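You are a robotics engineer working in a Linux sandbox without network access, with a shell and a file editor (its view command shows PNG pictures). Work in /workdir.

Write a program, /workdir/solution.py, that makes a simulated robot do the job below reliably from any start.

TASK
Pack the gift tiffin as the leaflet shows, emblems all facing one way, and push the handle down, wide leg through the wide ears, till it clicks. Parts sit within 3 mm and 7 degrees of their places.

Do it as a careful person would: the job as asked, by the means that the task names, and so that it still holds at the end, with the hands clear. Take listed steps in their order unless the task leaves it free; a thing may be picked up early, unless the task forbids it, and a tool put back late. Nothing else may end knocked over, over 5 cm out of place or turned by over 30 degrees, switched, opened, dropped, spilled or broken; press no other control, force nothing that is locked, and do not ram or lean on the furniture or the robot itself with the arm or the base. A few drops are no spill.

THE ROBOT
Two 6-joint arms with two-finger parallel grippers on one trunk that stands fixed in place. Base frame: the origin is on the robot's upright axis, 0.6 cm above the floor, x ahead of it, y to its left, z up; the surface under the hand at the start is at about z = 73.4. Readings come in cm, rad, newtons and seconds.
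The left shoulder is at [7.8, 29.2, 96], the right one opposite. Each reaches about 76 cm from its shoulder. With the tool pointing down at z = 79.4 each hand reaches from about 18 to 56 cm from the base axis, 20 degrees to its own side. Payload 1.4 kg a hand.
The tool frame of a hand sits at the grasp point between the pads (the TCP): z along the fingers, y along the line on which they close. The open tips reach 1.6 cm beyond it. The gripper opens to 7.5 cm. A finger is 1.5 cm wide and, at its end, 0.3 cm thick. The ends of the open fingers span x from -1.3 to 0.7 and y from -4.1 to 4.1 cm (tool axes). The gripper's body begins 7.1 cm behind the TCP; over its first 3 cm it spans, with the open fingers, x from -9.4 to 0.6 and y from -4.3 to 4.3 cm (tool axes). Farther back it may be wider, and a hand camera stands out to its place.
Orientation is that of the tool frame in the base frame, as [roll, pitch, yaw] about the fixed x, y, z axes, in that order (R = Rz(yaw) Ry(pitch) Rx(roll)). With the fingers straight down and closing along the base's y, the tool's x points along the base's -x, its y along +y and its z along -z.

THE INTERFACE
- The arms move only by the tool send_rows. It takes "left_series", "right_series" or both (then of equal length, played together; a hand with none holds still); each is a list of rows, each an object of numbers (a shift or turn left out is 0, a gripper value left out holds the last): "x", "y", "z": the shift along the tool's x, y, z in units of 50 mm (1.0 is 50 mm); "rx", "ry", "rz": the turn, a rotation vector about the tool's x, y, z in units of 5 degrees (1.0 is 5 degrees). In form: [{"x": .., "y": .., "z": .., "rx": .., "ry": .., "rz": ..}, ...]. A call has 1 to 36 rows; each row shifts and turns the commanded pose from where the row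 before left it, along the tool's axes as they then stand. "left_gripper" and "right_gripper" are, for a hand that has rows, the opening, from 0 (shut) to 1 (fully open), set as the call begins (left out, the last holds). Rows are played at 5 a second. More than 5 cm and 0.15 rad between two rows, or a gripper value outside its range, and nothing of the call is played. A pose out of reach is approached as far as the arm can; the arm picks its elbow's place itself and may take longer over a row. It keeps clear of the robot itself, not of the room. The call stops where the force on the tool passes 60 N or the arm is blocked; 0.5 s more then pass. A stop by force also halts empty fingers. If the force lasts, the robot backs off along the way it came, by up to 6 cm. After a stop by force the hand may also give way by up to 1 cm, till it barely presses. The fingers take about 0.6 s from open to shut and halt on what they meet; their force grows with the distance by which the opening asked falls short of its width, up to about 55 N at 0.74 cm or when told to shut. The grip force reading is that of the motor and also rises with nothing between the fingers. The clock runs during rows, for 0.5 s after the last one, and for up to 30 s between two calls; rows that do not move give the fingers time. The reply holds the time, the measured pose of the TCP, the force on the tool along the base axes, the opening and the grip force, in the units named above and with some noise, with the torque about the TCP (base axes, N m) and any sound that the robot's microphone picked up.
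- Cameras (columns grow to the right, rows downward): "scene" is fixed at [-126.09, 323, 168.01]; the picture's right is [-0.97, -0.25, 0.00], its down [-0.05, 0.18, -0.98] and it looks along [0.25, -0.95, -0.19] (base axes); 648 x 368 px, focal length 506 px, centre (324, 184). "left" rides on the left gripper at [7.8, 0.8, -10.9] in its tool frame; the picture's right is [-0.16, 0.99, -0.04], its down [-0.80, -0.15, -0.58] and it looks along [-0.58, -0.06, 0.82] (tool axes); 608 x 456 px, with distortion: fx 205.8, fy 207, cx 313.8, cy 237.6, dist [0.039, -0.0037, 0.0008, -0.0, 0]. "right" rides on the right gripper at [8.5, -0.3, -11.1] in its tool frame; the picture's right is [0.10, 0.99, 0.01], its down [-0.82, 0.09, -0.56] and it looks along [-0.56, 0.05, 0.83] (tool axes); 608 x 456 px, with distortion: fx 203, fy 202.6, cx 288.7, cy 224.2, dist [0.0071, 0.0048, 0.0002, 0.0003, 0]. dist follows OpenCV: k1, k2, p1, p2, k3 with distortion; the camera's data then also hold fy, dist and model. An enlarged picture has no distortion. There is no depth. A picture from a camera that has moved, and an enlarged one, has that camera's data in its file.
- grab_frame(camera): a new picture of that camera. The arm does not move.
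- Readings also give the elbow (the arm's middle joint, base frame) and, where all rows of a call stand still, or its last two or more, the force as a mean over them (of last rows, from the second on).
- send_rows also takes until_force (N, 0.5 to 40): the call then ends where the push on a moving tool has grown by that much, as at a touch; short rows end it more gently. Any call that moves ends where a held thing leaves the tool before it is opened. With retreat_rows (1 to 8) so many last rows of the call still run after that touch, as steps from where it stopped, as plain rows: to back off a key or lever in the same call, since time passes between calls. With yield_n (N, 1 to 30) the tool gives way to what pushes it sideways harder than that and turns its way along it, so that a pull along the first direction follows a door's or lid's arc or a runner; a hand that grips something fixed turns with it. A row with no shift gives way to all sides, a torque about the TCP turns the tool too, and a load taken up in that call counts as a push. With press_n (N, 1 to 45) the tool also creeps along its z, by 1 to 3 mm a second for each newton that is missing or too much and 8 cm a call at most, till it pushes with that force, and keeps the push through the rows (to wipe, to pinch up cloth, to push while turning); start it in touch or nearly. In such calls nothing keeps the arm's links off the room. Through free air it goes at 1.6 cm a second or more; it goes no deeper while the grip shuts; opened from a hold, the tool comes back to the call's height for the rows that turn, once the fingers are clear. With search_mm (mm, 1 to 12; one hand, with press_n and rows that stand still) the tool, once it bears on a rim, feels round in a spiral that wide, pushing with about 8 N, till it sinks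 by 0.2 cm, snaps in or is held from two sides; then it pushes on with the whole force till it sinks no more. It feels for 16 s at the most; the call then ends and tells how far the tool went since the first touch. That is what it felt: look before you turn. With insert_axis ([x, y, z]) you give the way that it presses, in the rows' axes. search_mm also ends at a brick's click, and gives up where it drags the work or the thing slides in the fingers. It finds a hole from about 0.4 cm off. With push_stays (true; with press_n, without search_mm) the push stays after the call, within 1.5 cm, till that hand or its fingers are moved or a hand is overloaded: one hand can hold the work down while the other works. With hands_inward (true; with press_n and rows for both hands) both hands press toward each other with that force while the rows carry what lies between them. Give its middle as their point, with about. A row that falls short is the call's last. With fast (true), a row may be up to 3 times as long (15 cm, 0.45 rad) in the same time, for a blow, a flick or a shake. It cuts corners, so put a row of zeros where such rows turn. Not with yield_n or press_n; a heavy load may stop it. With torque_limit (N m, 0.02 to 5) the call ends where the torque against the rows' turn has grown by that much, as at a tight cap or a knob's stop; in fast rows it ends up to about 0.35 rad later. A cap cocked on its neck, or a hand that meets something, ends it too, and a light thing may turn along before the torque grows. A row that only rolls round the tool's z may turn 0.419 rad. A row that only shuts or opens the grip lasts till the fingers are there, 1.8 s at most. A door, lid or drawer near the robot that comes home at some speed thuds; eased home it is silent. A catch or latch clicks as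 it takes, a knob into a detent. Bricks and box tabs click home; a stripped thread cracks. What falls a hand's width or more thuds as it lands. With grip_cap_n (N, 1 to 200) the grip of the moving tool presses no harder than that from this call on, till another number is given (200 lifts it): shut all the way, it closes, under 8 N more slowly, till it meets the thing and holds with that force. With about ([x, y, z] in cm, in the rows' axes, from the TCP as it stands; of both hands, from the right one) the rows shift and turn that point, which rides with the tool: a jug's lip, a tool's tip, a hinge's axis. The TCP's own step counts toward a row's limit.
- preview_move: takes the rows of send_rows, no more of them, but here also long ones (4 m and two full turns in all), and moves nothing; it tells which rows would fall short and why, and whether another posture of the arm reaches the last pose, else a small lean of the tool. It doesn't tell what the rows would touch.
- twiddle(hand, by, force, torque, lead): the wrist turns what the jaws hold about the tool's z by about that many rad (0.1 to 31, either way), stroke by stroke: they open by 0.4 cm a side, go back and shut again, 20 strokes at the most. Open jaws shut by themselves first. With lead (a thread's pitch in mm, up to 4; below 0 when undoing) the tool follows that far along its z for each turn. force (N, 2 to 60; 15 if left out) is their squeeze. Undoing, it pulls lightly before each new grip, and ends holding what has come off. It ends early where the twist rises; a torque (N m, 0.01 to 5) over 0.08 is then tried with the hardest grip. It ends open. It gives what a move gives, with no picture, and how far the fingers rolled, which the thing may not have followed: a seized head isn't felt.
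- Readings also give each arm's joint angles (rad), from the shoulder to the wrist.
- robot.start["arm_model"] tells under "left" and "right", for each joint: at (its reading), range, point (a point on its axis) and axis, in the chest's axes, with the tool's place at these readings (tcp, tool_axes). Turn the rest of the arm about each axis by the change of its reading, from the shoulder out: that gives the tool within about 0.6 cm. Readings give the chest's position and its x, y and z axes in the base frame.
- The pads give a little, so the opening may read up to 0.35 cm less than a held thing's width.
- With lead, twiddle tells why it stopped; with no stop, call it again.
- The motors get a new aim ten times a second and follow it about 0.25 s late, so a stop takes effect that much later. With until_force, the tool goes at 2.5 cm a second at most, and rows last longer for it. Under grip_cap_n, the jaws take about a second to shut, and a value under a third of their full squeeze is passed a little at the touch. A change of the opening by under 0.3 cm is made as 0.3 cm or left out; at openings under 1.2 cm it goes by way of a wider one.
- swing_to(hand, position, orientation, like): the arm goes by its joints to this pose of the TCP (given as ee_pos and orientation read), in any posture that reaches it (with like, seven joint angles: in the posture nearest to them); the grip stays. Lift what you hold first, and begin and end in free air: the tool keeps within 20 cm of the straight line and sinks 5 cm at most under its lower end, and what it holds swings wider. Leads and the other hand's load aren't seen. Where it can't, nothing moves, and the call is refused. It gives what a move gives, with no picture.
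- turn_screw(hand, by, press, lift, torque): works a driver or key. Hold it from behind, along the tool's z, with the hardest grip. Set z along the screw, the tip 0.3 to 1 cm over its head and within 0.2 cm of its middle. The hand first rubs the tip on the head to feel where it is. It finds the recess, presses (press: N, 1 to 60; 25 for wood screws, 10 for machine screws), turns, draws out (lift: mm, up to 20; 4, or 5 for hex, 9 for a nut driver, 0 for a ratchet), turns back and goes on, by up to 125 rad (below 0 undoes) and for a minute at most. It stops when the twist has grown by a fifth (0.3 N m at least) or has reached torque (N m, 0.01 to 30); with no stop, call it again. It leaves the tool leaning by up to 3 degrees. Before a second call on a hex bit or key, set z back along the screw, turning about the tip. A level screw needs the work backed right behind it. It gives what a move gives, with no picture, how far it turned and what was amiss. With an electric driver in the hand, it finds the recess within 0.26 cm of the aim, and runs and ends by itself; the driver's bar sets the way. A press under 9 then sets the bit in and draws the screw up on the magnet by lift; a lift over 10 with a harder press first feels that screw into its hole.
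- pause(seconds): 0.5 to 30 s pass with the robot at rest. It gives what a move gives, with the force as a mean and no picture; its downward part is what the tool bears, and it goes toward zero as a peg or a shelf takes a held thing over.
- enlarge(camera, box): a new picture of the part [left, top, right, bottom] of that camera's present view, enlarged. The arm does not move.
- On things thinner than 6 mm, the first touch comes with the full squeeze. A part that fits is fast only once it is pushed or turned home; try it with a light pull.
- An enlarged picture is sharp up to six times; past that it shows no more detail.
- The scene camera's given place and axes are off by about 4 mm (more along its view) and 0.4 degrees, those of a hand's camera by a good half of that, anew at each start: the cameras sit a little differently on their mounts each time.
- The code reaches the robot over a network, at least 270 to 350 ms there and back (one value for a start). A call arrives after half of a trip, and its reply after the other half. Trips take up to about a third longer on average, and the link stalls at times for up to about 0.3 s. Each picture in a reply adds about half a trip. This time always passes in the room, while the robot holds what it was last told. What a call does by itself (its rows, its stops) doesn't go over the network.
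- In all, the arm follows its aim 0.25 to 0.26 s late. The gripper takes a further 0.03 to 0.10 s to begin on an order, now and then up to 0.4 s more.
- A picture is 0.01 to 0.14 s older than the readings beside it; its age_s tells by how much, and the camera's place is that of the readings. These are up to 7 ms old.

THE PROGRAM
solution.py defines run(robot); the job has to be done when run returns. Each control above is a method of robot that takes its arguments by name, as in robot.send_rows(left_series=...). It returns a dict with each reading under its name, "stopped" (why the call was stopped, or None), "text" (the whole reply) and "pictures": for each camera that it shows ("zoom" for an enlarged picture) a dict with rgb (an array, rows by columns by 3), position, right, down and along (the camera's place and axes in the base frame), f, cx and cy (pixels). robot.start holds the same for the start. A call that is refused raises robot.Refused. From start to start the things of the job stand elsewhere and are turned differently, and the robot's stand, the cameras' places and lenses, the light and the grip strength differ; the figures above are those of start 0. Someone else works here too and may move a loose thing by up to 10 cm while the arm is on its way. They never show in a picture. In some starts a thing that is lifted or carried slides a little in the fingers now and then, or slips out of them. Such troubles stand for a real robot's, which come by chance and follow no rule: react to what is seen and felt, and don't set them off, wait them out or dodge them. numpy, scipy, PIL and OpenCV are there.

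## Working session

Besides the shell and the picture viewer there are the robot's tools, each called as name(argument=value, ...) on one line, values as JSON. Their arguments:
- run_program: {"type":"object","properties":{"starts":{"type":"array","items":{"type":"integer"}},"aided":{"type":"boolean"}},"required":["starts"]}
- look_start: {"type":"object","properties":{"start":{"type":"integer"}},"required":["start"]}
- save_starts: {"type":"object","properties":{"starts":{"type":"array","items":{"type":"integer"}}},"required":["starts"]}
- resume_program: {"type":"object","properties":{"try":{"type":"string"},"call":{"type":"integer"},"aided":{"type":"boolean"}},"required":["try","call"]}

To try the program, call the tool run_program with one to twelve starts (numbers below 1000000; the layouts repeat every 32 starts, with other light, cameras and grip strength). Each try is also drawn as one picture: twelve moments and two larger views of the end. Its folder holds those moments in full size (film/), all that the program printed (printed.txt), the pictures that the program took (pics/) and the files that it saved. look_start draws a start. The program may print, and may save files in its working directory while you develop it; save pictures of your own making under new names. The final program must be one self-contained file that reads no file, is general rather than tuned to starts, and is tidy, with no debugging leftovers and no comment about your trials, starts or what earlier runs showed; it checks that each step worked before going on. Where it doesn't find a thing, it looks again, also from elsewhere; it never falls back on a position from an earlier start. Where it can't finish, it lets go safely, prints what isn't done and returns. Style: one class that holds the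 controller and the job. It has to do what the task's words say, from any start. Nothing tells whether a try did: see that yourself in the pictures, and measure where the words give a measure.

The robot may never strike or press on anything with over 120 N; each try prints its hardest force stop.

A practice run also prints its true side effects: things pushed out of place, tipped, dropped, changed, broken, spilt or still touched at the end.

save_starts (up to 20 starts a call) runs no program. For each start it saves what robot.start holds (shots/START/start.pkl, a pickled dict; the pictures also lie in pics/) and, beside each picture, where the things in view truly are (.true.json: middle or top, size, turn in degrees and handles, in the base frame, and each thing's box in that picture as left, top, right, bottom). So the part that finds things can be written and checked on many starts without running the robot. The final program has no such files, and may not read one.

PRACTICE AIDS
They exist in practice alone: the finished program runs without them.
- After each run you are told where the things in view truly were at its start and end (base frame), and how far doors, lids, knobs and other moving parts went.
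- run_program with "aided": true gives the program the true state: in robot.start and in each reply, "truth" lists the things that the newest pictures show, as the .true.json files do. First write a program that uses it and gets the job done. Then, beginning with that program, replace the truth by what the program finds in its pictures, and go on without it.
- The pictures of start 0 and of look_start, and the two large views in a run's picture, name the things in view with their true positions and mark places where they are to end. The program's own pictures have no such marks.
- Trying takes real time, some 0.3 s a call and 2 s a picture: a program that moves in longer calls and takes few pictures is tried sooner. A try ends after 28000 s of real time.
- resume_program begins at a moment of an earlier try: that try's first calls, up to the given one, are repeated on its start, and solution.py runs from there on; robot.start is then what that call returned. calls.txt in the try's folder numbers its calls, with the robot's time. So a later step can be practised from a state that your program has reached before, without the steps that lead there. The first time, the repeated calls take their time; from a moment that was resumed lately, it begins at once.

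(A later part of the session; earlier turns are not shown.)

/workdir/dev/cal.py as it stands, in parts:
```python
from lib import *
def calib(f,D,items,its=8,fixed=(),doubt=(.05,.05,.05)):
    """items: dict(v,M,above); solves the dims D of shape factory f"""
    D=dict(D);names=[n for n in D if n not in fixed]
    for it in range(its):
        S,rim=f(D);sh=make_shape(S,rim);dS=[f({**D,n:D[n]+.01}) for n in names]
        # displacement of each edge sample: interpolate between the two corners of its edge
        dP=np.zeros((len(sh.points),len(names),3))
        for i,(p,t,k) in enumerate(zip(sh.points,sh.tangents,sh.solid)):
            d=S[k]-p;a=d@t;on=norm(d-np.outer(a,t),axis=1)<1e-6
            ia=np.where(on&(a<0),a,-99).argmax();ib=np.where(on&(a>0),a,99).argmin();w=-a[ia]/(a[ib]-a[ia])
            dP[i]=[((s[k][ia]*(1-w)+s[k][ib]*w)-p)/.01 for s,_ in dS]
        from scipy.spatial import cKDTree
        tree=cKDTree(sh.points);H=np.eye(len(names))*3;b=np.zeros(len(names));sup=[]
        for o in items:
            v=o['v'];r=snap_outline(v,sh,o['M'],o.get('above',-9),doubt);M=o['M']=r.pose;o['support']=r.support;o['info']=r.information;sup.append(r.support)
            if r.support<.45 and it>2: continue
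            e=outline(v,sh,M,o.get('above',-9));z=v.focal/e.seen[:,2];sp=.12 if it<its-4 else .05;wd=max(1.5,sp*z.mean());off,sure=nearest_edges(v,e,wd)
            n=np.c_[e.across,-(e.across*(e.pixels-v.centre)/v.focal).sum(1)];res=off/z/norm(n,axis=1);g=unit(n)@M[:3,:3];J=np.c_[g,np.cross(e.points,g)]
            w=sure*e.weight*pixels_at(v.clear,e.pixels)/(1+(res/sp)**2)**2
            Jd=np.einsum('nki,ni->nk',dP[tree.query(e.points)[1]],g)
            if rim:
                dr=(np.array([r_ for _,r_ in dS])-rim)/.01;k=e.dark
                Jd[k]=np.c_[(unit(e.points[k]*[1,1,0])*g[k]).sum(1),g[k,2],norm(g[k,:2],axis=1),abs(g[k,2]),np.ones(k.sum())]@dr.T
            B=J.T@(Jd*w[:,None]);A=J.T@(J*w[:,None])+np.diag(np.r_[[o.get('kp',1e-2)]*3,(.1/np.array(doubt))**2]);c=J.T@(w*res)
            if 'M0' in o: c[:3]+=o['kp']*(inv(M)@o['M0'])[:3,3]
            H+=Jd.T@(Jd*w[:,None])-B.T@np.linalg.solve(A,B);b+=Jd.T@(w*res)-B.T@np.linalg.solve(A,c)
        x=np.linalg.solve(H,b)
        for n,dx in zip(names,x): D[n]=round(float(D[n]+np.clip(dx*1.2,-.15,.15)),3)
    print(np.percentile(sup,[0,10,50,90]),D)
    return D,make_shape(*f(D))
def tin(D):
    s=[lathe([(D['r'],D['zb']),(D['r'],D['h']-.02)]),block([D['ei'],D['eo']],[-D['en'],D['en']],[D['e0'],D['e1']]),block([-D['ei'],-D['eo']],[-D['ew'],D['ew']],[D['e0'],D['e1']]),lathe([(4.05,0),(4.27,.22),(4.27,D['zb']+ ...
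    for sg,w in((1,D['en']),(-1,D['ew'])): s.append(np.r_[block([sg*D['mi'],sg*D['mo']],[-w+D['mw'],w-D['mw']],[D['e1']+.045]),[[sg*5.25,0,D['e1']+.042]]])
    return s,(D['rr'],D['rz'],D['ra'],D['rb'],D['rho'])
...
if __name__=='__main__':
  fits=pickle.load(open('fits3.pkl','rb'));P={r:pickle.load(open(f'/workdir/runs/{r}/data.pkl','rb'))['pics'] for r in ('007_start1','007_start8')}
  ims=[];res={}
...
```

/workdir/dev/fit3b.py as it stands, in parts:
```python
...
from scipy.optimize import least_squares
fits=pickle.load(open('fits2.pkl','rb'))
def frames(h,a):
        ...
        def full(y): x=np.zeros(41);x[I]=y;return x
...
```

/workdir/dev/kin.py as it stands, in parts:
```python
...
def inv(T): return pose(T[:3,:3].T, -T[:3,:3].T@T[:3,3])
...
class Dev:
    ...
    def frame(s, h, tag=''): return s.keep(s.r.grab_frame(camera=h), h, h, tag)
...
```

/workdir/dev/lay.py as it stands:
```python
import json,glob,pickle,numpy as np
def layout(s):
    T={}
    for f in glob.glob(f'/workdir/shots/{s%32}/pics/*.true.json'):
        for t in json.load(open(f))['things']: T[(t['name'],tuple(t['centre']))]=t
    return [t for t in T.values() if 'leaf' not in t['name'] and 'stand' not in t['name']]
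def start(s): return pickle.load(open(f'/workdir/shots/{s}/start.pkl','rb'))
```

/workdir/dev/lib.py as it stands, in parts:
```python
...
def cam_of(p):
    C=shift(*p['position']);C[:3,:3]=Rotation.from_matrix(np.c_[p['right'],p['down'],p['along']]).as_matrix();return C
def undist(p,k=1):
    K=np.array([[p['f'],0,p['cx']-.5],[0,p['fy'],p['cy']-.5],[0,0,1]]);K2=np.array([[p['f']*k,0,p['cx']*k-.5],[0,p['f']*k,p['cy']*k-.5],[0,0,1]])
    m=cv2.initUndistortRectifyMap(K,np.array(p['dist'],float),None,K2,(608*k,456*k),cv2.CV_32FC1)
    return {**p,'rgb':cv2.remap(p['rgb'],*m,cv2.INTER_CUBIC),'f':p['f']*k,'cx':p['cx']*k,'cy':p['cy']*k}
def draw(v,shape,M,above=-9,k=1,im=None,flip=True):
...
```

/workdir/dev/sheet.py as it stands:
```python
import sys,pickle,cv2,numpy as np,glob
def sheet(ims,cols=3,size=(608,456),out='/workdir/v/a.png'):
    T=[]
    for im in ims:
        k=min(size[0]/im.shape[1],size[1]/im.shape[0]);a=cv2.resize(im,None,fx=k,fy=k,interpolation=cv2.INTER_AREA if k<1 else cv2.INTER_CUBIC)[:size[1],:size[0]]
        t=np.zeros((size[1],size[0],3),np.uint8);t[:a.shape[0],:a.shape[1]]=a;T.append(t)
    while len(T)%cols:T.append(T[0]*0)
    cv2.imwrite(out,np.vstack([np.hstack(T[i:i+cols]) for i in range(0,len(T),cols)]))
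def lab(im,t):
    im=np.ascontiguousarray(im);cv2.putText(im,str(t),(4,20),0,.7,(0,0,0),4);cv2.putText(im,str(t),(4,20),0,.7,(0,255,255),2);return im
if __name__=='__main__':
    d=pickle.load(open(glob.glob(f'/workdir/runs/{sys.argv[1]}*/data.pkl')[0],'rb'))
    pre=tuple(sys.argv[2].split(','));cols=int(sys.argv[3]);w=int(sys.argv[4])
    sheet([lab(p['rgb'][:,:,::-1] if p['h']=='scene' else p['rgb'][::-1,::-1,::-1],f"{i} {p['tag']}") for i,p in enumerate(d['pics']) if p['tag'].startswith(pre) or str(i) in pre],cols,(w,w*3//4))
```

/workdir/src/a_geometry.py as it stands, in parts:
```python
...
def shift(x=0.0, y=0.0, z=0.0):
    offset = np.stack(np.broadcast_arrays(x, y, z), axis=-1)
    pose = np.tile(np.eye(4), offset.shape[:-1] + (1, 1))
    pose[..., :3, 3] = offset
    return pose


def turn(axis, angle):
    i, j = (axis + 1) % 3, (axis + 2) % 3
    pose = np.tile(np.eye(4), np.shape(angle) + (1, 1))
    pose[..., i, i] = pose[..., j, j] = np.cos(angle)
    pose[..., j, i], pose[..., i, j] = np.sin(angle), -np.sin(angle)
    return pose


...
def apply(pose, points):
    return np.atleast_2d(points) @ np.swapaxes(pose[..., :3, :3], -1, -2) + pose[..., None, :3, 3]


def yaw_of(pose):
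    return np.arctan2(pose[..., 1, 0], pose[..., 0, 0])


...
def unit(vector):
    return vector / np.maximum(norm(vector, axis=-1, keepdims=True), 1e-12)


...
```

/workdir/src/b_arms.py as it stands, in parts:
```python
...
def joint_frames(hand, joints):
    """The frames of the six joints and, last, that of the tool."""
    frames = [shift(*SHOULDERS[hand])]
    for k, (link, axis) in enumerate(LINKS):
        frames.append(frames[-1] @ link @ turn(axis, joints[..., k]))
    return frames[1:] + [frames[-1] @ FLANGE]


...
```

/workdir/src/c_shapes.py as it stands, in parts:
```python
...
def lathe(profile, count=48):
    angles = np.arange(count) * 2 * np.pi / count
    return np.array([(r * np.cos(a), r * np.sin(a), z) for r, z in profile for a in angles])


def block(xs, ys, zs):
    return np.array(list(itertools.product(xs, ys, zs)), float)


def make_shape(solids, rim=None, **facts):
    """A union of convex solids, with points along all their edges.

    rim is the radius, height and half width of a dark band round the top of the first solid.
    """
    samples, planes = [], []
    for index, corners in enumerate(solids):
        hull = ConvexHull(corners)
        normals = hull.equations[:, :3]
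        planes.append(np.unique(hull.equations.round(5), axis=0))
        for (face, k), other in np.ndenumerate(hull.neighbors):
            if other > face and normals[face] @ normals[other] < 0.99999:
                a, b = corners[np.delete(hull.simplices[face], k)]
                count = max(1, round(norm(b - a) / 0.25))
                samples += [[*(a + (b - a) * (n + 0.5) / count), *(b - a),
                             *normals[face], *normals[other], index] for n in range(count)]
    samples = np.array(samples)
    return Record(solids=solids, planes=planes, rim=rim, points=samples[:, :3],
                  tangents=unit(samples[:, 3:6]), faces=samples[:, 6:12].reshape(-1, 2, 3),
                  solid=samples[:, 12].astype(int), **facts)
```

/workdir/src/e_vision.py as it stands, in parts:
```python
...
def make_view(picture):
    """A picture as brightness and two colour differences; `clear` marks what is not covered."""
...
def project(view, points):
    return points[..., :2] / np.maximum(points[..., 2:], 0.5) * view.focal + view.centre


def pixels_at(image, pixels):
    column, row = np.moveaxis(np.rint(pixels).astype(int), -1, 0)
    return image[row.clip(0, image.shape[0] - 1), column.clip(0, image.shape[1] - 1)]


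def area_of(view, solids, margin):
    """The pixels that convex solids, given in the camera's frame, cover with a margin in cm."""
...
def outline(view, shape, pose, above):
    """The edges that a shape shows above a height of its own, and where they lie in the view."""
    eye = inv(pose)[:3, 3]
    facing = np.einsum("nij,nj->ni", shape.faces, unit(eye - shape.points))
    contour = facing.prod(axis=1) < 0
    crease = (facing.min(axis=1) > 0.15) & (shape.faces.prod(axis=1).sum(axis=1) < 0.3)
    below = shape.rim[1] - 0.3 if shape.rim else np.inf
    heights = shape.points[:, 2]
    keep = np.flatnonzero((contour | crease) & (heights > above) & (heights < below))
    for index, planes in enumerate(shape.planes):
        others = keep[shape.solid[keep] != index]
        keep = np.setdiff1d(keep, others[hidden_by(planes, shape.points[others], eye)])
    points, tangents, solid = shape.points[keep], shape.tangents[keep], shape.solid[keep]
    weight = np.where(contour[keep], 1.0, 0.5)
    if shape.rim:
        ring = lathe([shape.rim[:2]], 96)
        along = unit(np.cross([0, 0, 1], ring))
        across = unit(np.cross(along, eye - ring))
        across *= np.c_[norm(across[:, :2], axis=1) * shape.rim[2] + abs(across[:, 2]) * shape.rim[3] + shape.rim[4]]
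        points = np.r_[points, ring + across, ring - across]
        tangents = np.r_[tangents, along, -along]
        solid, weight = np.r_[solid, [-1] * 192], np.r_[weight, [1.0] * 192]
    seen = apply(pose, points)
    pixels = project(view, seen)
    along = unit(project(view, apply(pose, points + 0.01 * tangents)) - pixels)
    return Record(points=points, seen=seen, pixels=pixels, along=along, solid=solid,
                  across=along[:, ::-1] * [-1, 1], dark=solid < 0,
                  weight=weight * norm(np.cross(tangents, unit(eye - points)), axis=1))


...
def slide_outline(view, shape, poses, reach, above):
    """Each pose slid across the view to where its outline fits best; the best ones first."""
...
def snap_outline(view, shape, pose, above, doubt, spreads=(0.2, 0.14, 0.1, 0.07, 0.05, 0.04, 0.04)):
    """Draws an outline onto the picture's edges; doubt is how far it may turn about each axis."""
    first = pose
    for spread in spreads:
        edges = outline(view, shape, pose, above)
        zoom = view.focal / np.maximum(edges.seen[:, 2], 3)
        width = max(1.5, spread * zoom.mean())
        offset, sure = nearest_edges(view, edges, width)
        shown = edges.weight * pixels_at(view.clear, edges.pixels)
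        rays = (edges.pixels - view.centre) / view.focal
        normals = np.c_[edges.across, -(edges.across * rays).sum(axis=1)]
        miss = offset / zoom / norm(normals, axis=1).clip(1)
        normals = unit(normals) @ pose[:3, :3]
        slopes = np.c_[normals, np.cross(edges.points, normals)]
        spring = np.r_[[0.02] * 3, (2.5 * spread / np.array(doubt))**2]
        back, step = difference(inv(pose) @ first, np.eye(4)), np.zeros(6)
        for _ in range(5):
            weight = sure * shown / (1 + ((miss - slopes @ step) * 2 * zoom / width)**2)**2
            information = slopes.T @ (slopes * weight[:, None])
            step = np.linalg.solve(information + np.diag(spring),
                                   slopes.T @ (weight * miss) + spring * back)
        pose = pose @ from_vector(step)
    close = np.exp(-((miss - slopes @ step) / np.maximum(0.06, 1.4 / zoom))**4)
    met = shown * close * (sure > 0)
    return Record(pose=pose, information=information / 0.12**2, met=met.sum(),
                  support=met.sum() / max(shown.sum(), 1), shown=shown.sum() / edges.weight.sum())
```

View /workdir/v/a.png

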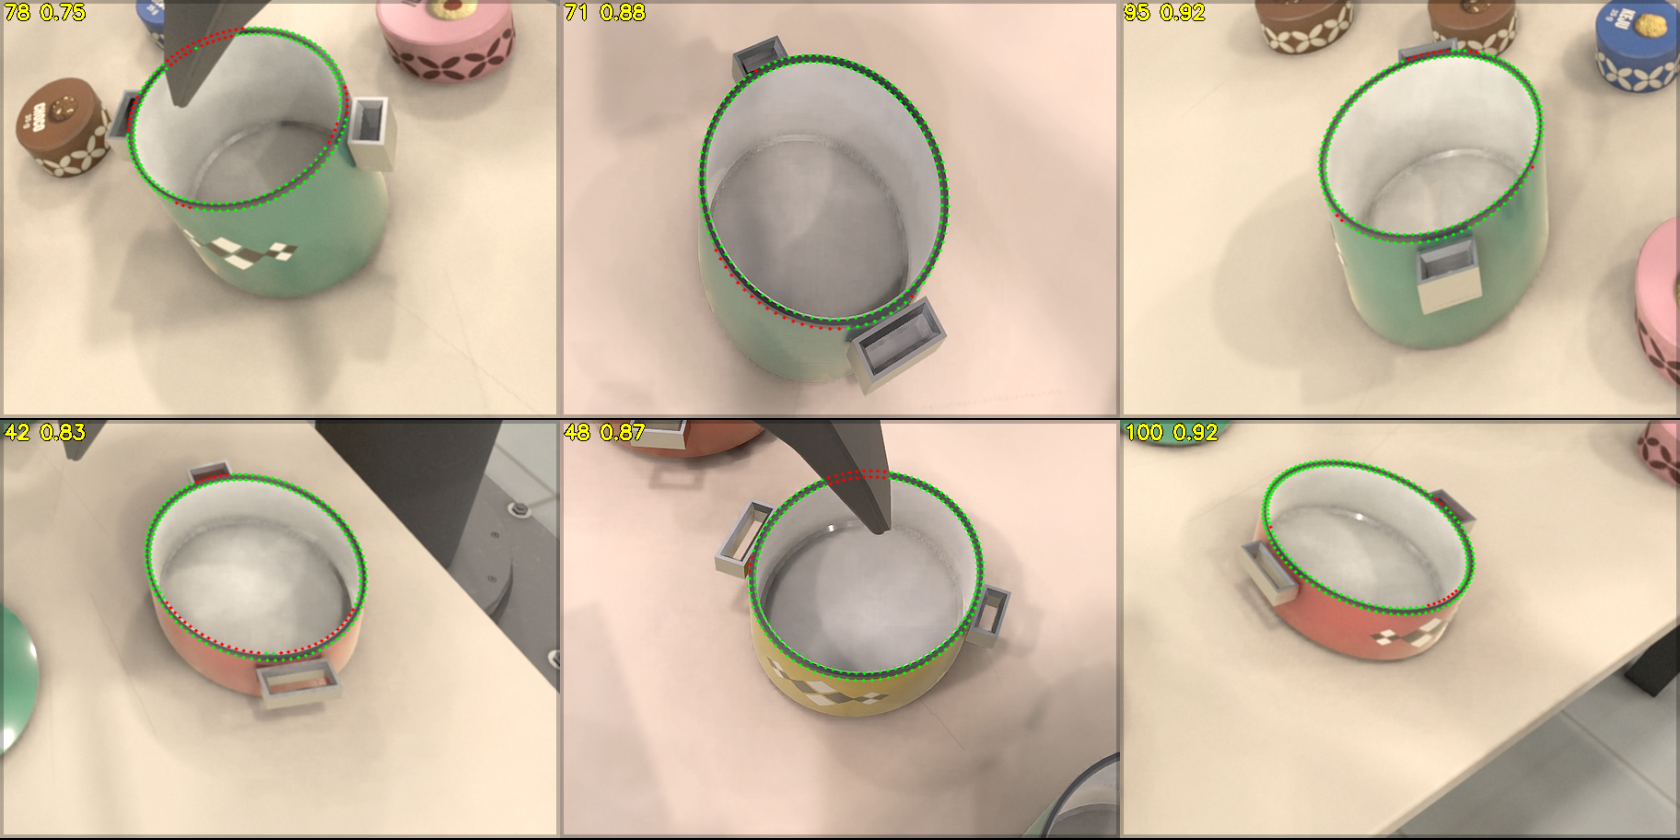

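View /workdir/v/b.png

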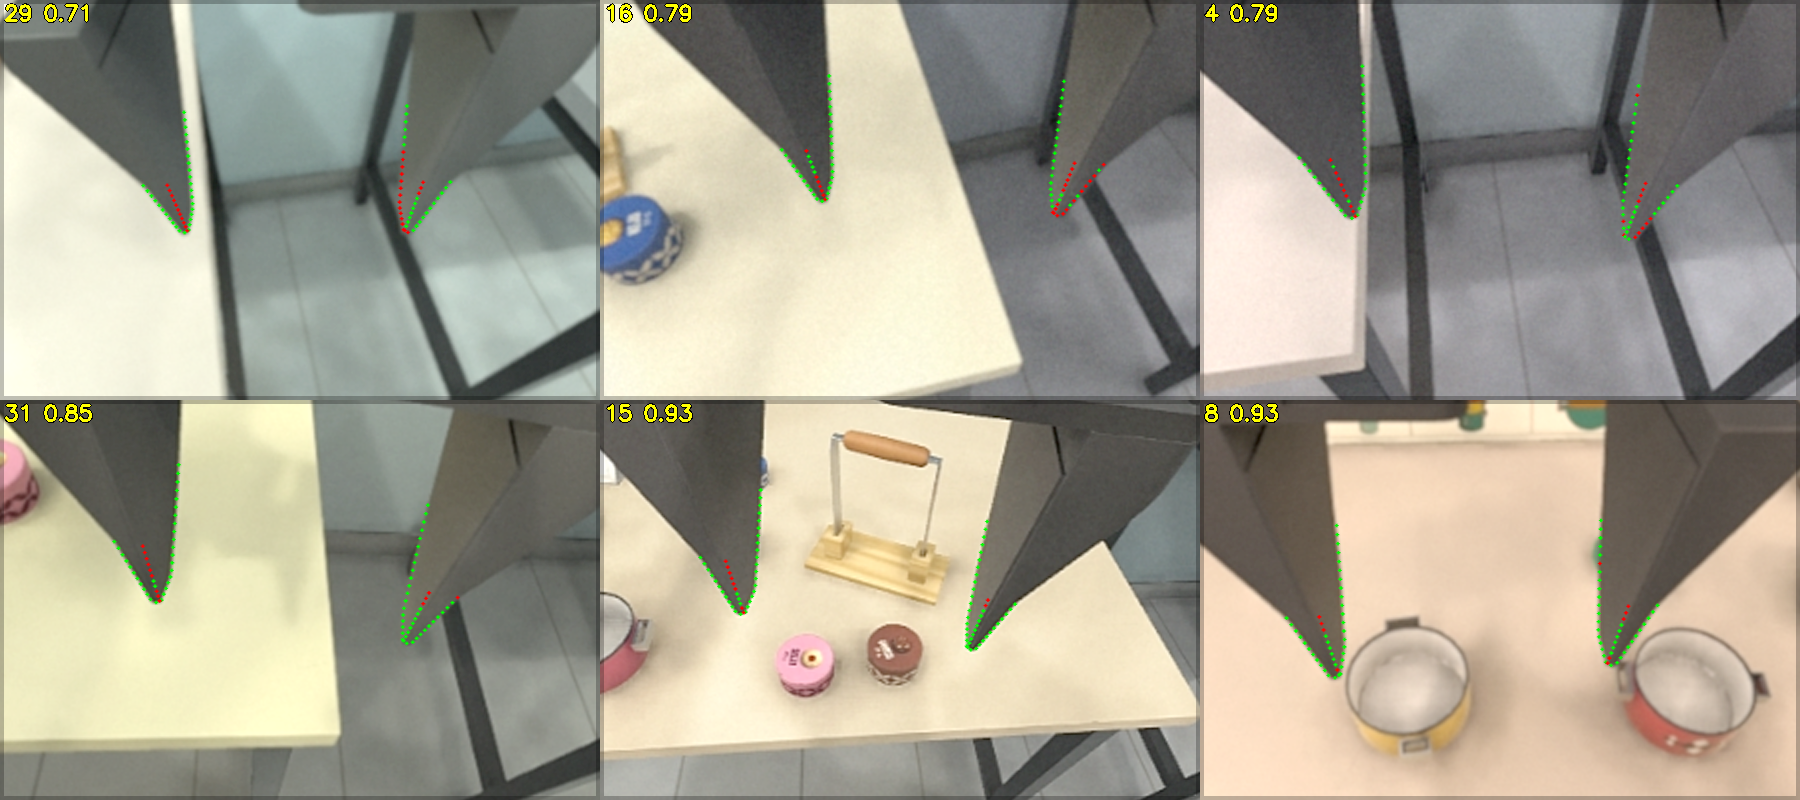

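```bash
cd /workdir/dev && python3 - <<'E'
s=open('../src/c_shapes.py').read()
s=s[:s.index('def make_shape')]+'''def make_shape(solids, rim=None, marks=(), **facts):
    """A union of convex solids, with points along all their edges.

    rim is the radius, height and half width of a dark band round the top of the first solid.
    marks are level polygons, each with the index of the solid on whose top it is drawn.
    """
    planes, edges = [], []
    for index, corners in enumerate(solids):
        hull = ConvexHull(corners)
        normals = hull.equations[:, :3]
        planes.append(np.unique(hull.equations.round(5), axis=0))
        edges += [(*corners[np.delete(hull.simplices[face], k)], normals[[face, other]], index)
                  for (face, k), other in np.ndenumerate(hull.neighbors)
                  if other > face and normals[face] @ normals[other] < 0.99999]
    edges += [(corners[k - 1], corners[k], [[0, 0, 1], [0, 0, -1]], index)
              for corners, index in marks for k in range(len(corners))]
    samples = []
    for a, b, faces, index in edges:
        count = max(1, round(norm(b - a) / 0.25))
        samples += [[*(a + (b - a) * (n + 0.5) / count), *(b - a), *np.ravel(faces), index]
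                    for n in range(count)]
    samples = np.array(samples)
    return Record(solids=solids, planes=planes, rim=rim, points=samples[:, :3],
                  tangents=unit(samples[:, 3:6]), faces=samples[:, 6:12].reshape(-1, 2, 3),
                  solid=samples[:, 12].astype(int), **facts)


'''
open('../src/c_shapes.py','w').write(s)
s=open('cal.py').read()
a=s.index("    for sg,w in((1");b=s.index("def tub")
s=s[:a]+"""    m=[(block([sg*D['mi'],sg*D['mo']],[-w+D['mw'],w-D['mw']],[D['e1']])[[0,1,3,2]],k) for k,sg,w in((1,1,D['en']),(2,-1,D['ew']))]
    return s,(D['rr'],D['rz'],D['ra'],D['rb'],D['rho']),m
"""+s[b:]
s=s.replace("S,rim=f(D);sh=make_shape(S,rim);dS=[f({**D,n:D[n]+.01}) for n in names]","sh=make_shape(*f(D));S,rim=merge(*f(D));dS=[merge(*f({**D,n:D[n]+.01})) for n in names]")
s=s.replace("def calib","""def merge(S,rim,marks=()):
    for c,k in marks:S[k]=np.r_[S[k],c]
    return S,rim
def calib""").replace("open('fits3.pkl','rb')","open('fits2.pkl','rb')")
open('cal.py','w').write(s)
E
time python3 cal.py
```

```text
[0.709 0.788 0.86  0.916] {'zb': 0.215, 'r': 4.676, 'h': 7.5, 'ei': 4.659, 'eo': 5.871, 'en': 1.067, 'ew': 1.457, 'e0': 5.135, 'e1': 6.975, 'mi': 4.807, 'mo': 5.733, 'mw': 0.14, 'ra': 0.201, 'rb': 0.147, 'rho': -0.113, 'rr': 4.52, 'rz': 7.4}
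[0.702 0.803 0.883 0.947] {'zb': 0.521, 'r': 4.666, 'h': 4.8, 'ei': 4.67, 'eo': 5.885, 'en': 1.071, 'ew': 1.459, 'e0': 3.082, 'e1': 4.277, 'mi': 4.816, 'mo': 5.739, 'mw': 0.143, 'ra': 0.226, 'rb': 0.143, 'rho': -0.13, 'rr': 4.52, 'rz': 4.7}
real	0m46.097s
user	0m44.418s
sys	0m0.750s
```

View /workdir/v/a.png

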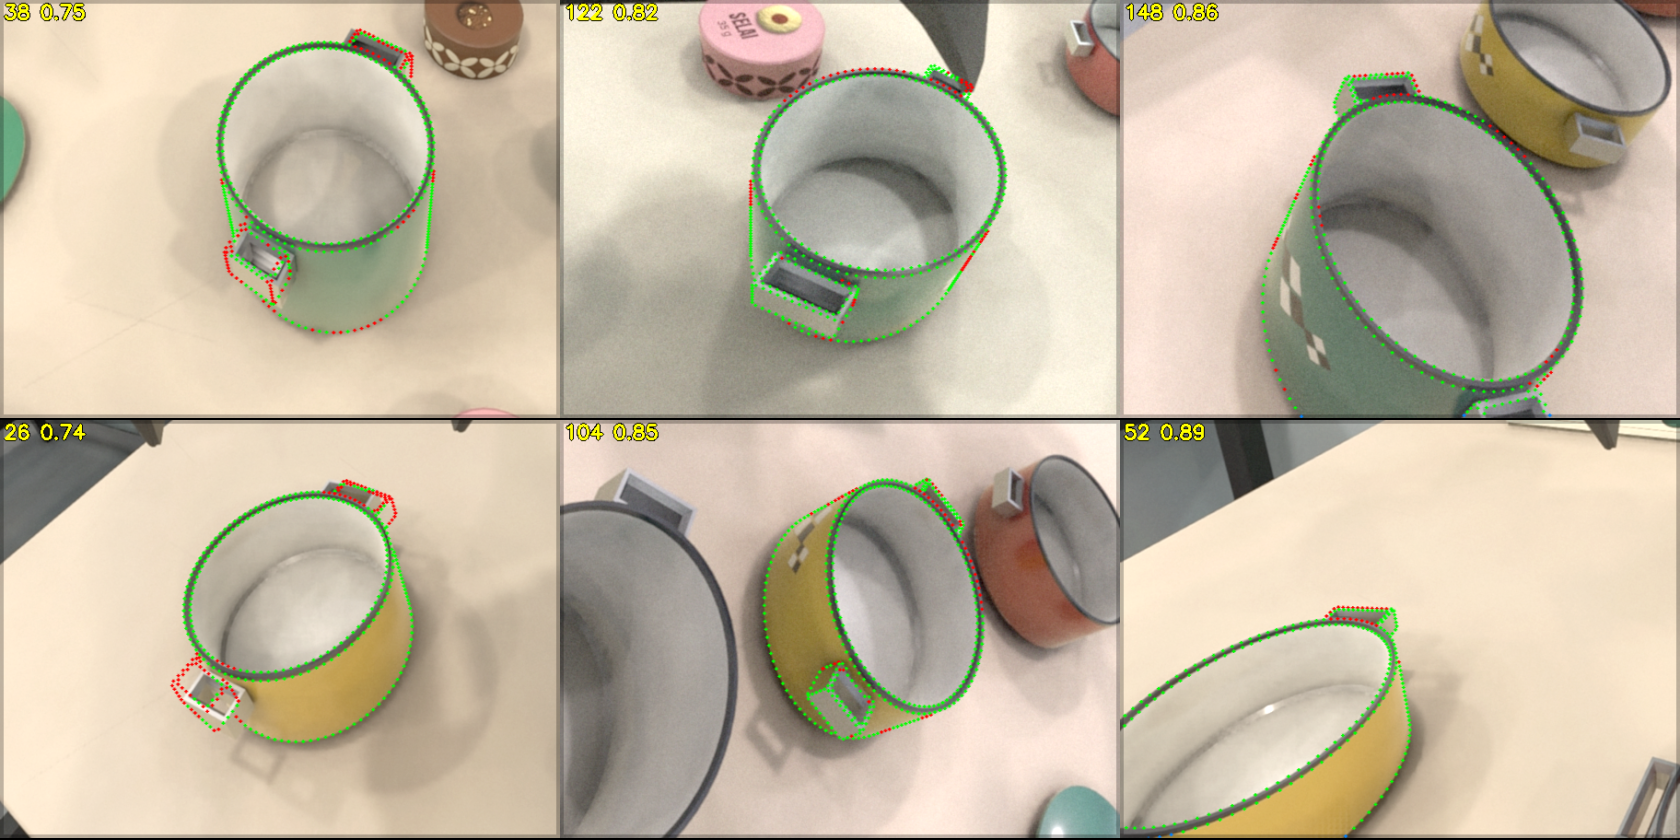

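```bash
cd /workdir/dev && python3 - <<'E'
s=open('../src/e_vision.py').read()
s=s.replace("""        across *= np.c_[norm(across[:, :2], axis=1) * shape.rim[2] + abs(across[:, 2]) * shape.rim[3] + shape.rim[4]]
""","""        across *= np.c_[0.095 * norm(across[:, :2], axis=1) + 0.08 * abs(across[:, 2])]
""").replace("lathe([shape.rim[:2]], 96)","lathe([shape.rim], 96)")
open('../src/e_vision.py','w').write(s)
s=open('../src/c_shapes.py').read().replace("the radius, height and half width of a dark band","the radius and height of a dark band")
open('../src/c_shapes.py','w').write(s)
E
cat > cal3.py <<'E'
from cal import *
def handle(D):
    g=lathe([(D['g2'],-D['l2']),(D['g1'],-D['l1']),(D['g0'],0),(D['g1'],D['l1']),(D['g2'],D['l2'])],24)[:,::-1]+[0,0,15.4]
    S=[g,block([-D['xo'],D['xo']],[-D['bw'],D['bw']],[15.4-D['bt'],15.4+D['bt']])]
    for sg,w,t,zt,zs in((1,D['wn'],D['tn'],D['ztn'],D['zsn']),(-1,D['ww'],D['tw'],D['ztw'],D['zsw'])):
        xs=[sg*D['xi'],sg*D['xo']]
        S.append(np.r_[block(xs,[-t,t],[D['z0']]),block(xs,[-w,w],[zt,zs]),block(xs,[-D['bw'],D['bw']],[15.4-D['bt']])])
    return S,None
D=dict(g0=.95,g1=.8,g2=.55,l1=3.6,l2=4.,xo=5.35,xi=5.05,bw=.4,bt=.15,wn=.55,ww=1.,tn=.2,tw=.25,ztn=1.2,ztw=1.2,zsn=14.,zsw=14.,z0=0.)
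sh=make_shape(*handle(D),middle=np.array([0,0,10.]));items=[]
CAL={'left':(np.array([2,0,-2,77,-10,6])*1e-3,np.array([1.85,.13,-.74])),'right':(np.array([7,30,-7,11,-21,-35])*1e-3,np.array([.5,.12,.35]))}
true=lambda p,h:shift(*CAL[h][1])@joint_frames(h,p['q'][h]+CAL[h][0])[-1]
W0=shift(50.7,-6.45,75.8)@turn(Z,-82*DEG)@turn(X,2*DEG)
d=pickle.load(open('../runs/006_start1/data.pkl','rb'))['pics'];d2=pickle.load(open('../runs/012_start1/data.pkl','rb'))['pics']
H=inv(true(d2[0],'right'))@shift(50.4,-6.5,75.9)@turn(Z,-82*DEG)@turn(X,1*DEG)
one=np.r_[block([-.55,.6],[0,.26],[1.6]),block([-4.6,.6],[0,1.5],[-3.4]),block([-9.4,.6],[0,2.4],[-6,-7.1])]
for p,W,ab in [(d[i],W0,3.4) for i in (17,18,19,21,22,23,25,26,27,29,31)]+[(d2[0],W0,3.4)]+[(d2[i],true(d2[i],'right')@H,-9) for i in (1,5,6,10,11,15,16)]:
    v=make_view(p);h=p['h'];C=true(p,h)@inv(p['T'][h])@cam_of(p);M=inv(C)@W;M[:3,3]/=.985
    f=one+[0,p['w'][h]/2,0];v.clear&=1-area_of(v,[apply(inv(cam_of(p))@p['T'][h],x) for x in(f,f*[1,-1,1])],.2)
    m=apply(M,sh.middle)[0]
    c=slide_outline(v,sh,shift(*np.outer(m,np.arange(-.04,.041,.02)))@M,1.5,ab)[:3]
    M=max((snap_outline(v,sh,M,ab,(.02,.02,.02)) for M in c),key=lambda r:r.met).pose
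    items.append(dict(v=v,M=M,above=ab,kp=.1))
D,sh=calib(handle,D,items,14,doubt=(.02,)*3)
sheet([lab(draw(o['v'],sh,o['M'],o['above']),'%.2f'%(o['support'])) for o in [items[i] for i in (0,3,5,6,7,11,12,13,14,15,16,18)]],4,(480,360))
E
time python3 cal3.py
```

```text
[0.803 0.856 0.933 0.987] {'g0': 1.003, 'g1': 0.908, 'g2': 0.657, 'l1': 3.709, 'l2': 4.097, 'xo': 5.411, 'xi': 5.121, 'bw': 0.374, 'bt': 0.121, 'wn': 0.477, 'ww': 0.871, 'tn': 0.171, 'tw': 0.179, 'ztn': 1.207, 'ztw': 1.126, 'zsn': 14.041, 'zsw': 14.185, 'z0': -0.088}
real	0m14.031s
user	0m12.552s
sys	0m0.293s
```

View /workdir/v/a.png

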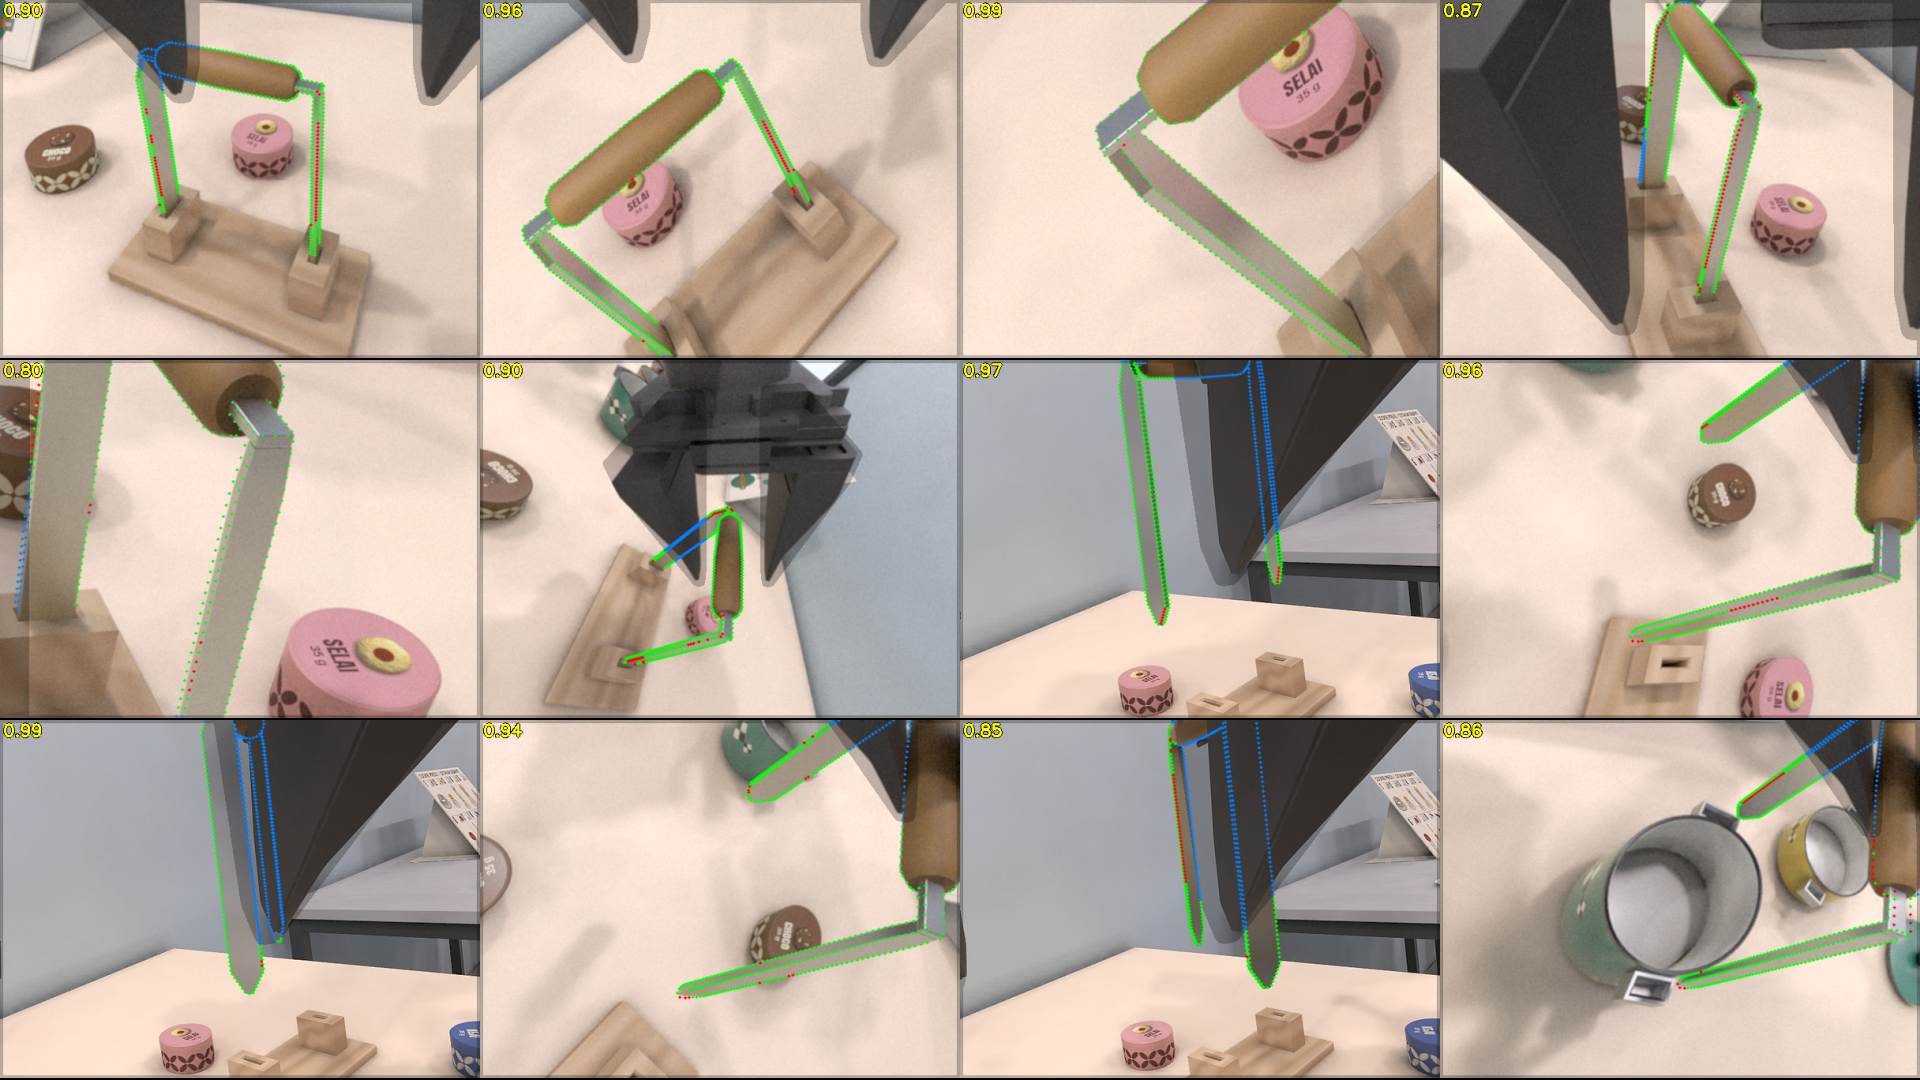

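```bash
cd /workdir/src && cat > d_parts.py <<'E'
def tin_shape(height, foot, ear_bottom):
    """A tin with its narrow ear toward +x; its emblem then faces -y."""
    ear_top = height - 0.525
    ears = [(1, 1.07), (-1, 1.46)]
    solids = [lathe([(4.67, foot), (4.67, height - 0.02)]),
              *[block([4.66 * side, 5.88 * side], [-half, half], [ear_bottom, ear_top])
                for side, half in ears],
              lathe([(4.05, 0), (4.27, 0.22), (4.27, foot + 0.1)])]
    mouths = [(block([4.81 * side, 5.735 * side], [0.14 - half, half - 0.14], [ear_top])[[0, 1, 3, 2]],
               index) for index, (side, half) in enumerate(ears, 1)]
    paint = lathe([(4.67, z) for z in np.linspace(1.1, height - 0.8, 5)])
    return make_shape(solids, (4.52, height - 0.1), mouths, kind="tin", height=height,
                      middle=[0, 0, 0.7 * height], paint=paint, facing=unit(paint * [1, 1, 0]),
                      turns=np.arange(-90, 90, 3) * DEG,
                      posts=[(0, 4.7, height), (4.9, 1.7, ear_top), (-4.9, 1.7, ear_top)])


def tub_shape():
    body = lathe([(2.66, 0), (2.745, 2.35), (2.745, 2.95), (2.6, 3.1)])
    return make_shape([body], kind="tub", height=3.1, middle=[0, 0, 2], turns=None,
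                      paint=lathe([(1.9, 3.1), (2.25, 3.1)]), facing=[0, 0, 1],
                      posts=[(0, 2.75, 3.1)])


def lid_shape():
    solids = [lathe([(4.64, 0.55), (4.64, 0.6), (3.0, 1.15), (0.9, 1.5)]),
              lathe([(1.03, 1.82), (1.03, 2.71), (0.69, 3.0)], 24),
              lathe([(4.05, 0), (4.27, 0.22), (4.27, 0.6)])]
    return make_shape(solids, kind="lid", height=3.0, middle=[0, 0, 1], turns=None,
                      paint=lathe([(2.7, 1.2), (3.7, 0.9)]), facing=[0, 0, 1],
                      posts=[(0, 4.65, 1.2), (0, 1.05, 3.0)])


def handle_shape():
    """The handle standing on its tips, with its narrow leg toward +x."""
    barrel = lathe([(0.66, -4.1), (0.91, -3.7), (1.0, 0), (0.91, 3.7), (0.66, 4.1)], 24)
    solids = [barrel[:, ::-1] + [0, 0, BAR],
              block([-5.42, 5.42], [-0.375, 0.375], [BAR - 0.12, BAR + 0.12])]
    for side, half in ((1, 0.48), (-1, 0.87)):
        sections = [(0.175, 0), (half, 1.25), (half, 14.2), (0.375, BAR - 0.12)]
        solids.append(np.vstack([block([5.13 * side, 5.42 * side], [-y, y], [z])
                                 for y, z in sections]))
    return make_shape(solids, kind="handle", height=BAR + 1, middle=[0, 0, BAR], turns=np.zeros(1),
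                      paint=block(np.linspace(-3.4, 3.4, 30), [0], [BAR]), facing=[0, 0, 1],
                      posts=[(x, 1.4, BAR + 1) for x in (-4.6, -2.3, 0, 2.3, 4.6)])


def gripper_solids(opening):
    """Both fingers and the gripper's body, in the tool's frame."""
    rings = [block([back, 0.6], [opening / 2, opening / 2 + thick], [z]) for z, back, thick in FINGER]
    pieces = [np.r_[a, b] * [1, side, 1] for a, b in zip(rings, rings[1:]) for side in (1, -1)]
    return pieces + [block([-9.4, 0.6], [-5.2, 5.2], [-7.1, -13])]


BAR = 15.5
FINGER = [(TIP, -0.53, 0.26), (-1.2, -2.68, 0.77), (-3.4, -4.9, 1.5), (-6.0, -9.4, 2.4),
          (-7.1, -9.4, 2.4)]
DEEP_TIN, FLAT_TIN = tin_shape(7.5, 0.21, 5.135), tin_shape(4.8, 0.52, 3.08)
TUB, LID, HANDLE = tub_shape(), lid_shape(), handle_shape()


E
python3 - <<'E'
s=open('e_vision.py').read()
s=s.replace("met=met.sum(),\n","missed=(shown - met).sum(),\n")
s+='''def fit_shape(view, shape, guesses, reach, lean, above):
    """The best fit of a shape within reach of any guessed pose, leaning about that far from it.

    The result's `lead` tells how much better it fits than the shape turned half round.
    """
    def nearer(pose, distances):
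        return shift(*np.outer(unit(apply(pose, shape.middle)[0]), distances)) @ pose

    def best(poses, twist):
        fits = [snap_outline(view, shape, pose, above, (lean, lean, twist)) for pose in poses]
        return max(fits, key=lambda fit: fit.support)

    stride = 0.015 * norm(apply(guesses[0], shape.middle))
    count = int(np.clip(reach / stride / 3, 1, 3))
    poses = np.concatenate([nearer(pose, 2 * stride * np.arange(-count, count + 1)) for pose in guesses])
    pose = slide_outline(view, shape, poses, reach, above)[0]
    poses = slide_outline(view, shape, nearer(pose, stride * np.arange(-2, 3)), 0.5, above)
    fit = best(poses[:3], 0.1)
    if shape.turns is None:
        return Record(**vars(best([fit.pose], 0.001)), lead=0.0)
    poses = np.array(slide_outline(view, shape, fit.pose @ turn(Z, shape.turns), 0, above)[:3])
    fits = sorted((best(poses @ turn(Z, half), 0.1) for half in (0, np.pi)), key=lambda fit: fit.missed)
    return Record(**vars(fits[0]), lead=fits[1].missed - fits[0].missed)


def paint_of(view, shape, pose):
    """The median colour of a shape's painted surface, or None where too little of it shows."""
    pixels = project(view, apply(pose, shape.paint))
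    facing = (unit(inv(pose)[:3, 3] - shape.paint) * shape.facing).sum(axis=1)
    shown = (facing > max(0.1, 0.6 * facing.max())) & (pixels_at(view.clear, pixels) > 0)
    return np.median(pixels_at(view.rgb, pixels[shown]), axis=0) if shown.sum() > 7 else None


'''
open('e_vision.py','w').write(s)
E
cd ../dev && cat >> lib.py <<'E'
def rp(r,h):
    T=shift(*r[h+'_ee_pos']);T[:3,:3]=Rotation.from_euler('xyz',r[h+'_orientation']).as_matrix();return T
def shape_of(n): return DEEP_TIN if 'deep' in n else TUB if 'tub' in n else LID if 'lid' in n else HANDLE if 'handle' in n else FLAT_TIN
def true_pose(t): return shift(*t['centre'][:2],t['foot_top_z'][0])@turn(Z,t['yaw']*DEG)
E
cat > col2.py <<'E'
from lib import *
from lay import *
from multiprocessing import Pool
cv2.setNumThreads(1)
def one(s):
    r=start(s);out=[];L=layout(s);sc=[t for t in L if 'handle' in t['name']][0]['size'][2]/16.45
    for h in SHOULDERS:
        p=r['pictures'][h];v=make_view(undist(p));C=cam_of(p);v.clear&=1-area_of(v,[apply(inv(C)@rp(r,h),x) for x in gripper_solids(7.5)],.4)
        tr=[t for t in json.load(open(f'../shots/{s}/pics/000_{h}.true.json'))['things'] if ('tub' in t['name'] or 'tin' in t['name']) and 'box' in t]
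        if len(tr)>1:
            a=unit(apply(inv(C),[t['centre'] for t in tr]));b=unit(np.array([[((t['box'][0]+t['box'][2])/2-p['cx'])/p['f'],((t['box'][1]+t['box'][3])/2-p['cy'])/p['f'],1] for t in tr]))
            C[:3,:3]=C[:3,:3]@Rotation.align_vectors(a,b)[0].as_matrix()
        z=min(t['foot_top_z'][0] for t in L);u=project(v,apply(inv(C),block(range(33,55),range(-15,30),[z])));table=np.median(pixels_at(v.rgb,u[pixels_at(v.clear,u)>0]),0)
        fing=v.rgb[area_of(v,[apply(inv(cam_of(p))@rp(r,h),x) for x in gripper_solids(7.5)[2:8]],-.3)>0].mean(0)
        for t in L:
            sh=shape_of(t['name']);M=inv(C)@true_pose(t);M[:3,3]/=sc;ab=3.3 if sh is HANDLE else -1
            e=outline(v,sh,M,ab)
            if pixels_at(v.clear,e.pixels).mean()<.7: continue
            t0=time.time();f=fit_shape(v,sh,[M],2,.03,ab);c=paint_of(v,sh,f.pose)
            dy=yaw_of(inv(M)@f.pose)/DEG
            out.append(dict(s=s,h=h,name=t['name'],c=c,table=table,fing=fing,sup=f.support,lead=f.lead,dy=dy,t=time.time()-t0,ang=np.arccos(unit(inv(f.pose)[:3,3])[2])/DEG))
    return out
if __name__=='__main__':
    o=sum(Pool(2).map(one,range(32)),[]);pickle.dump(o,open('col2.pkl','wb'))
    for n in sorted({x['name'] for x in o}):
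        a=[x for x in o if x['name']==n];print(n,len(a),np.percentile([x['sup'] for x in a],[0,10,50]),np.mean([x['t'] for x in a]),np.percentile([abs(x['dy']) for x in a],[50,75,90]))
E
export OMP_NUM_THREADS=1 OPENBLAS_NUM_THREADS=1; time python3 col2.py
cat > col3.py <<'E'
from lib import *
o=[x for x in pickle.load(open('col2.pkl','rb')) if x['c'] is not None and x['sup']>.6]
COL={'deep':(0,140,0),'lid':(200,200,0),'choco':(20,50,90),'jam':(255,0,255),'cheese':(255,0,0),'red':(0,0,255),'yellow':(0,210,210),'handle':(0,128,255)}
ims=[]
for mode in (0,1):
  for ref in ('table','fing',None):
    im=np.full((500,600,3),255,np.uint8);cv2.line(im,(300,0),(300,500),(0,0,0));cv2.line(im,(0,250),(600,250),(0,0,0))
    for x in o:
      for c,col in((x['c'],[v for k,v in COL.items() if k in x['name']][0]),(x['table'],(128,128,128))):
        l=np.log(c+5)-(np.log(x[ref]+5) if ref else 5);a,b=l[0]-l[1],l[1]-l[2]
        cv2.circle(im,(int(300+a*200),int(250-(b if mode==0 else l.mean()+(.7 if ref!='fing' else -.5))*200)),2,col,-1)
    ims.append(lab(im,ref))
sheet(ims,3,(600,500))
E
python3 col3.py
```

```text
cheese cookie tub 36 [0.73  0.84  0.956] 0.08929089705149333 [0.631 1.549 2.214]
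choco cookie tub 77 [0.584 0.831 0.978] 0.08991186959402901 [0.453 1.027 1.559]
deep tiffin tin 35 [0.603 0.653 0.731] 0.4776669093540737 [  0.839   1.862 106.174]
jam cookie tub 46 [0.668 0.917 0.977] 0.08766727862150772 [0.41  0.697 0.892]
red tiffin tin 33 [0.554 0.636 0.734] 0.4688388000835072 [0.601 1.254 2.613]
tiffin handle 27 [0.462 0.762 0.885] 0.1999131926783809 [1.142 1.805 6.915]
tiffin lid 40 [0.822 0.887 0.961] 0.12133896350860596 [0.265 0.451 0.666]
yellow tiffin tin 33 [0.433 0.648 0.731] 0.4773985833832712 [ 0.779  1.954 65.013]
real	0m39.150s
user	1m5.377s
sys	0m2.624s
```

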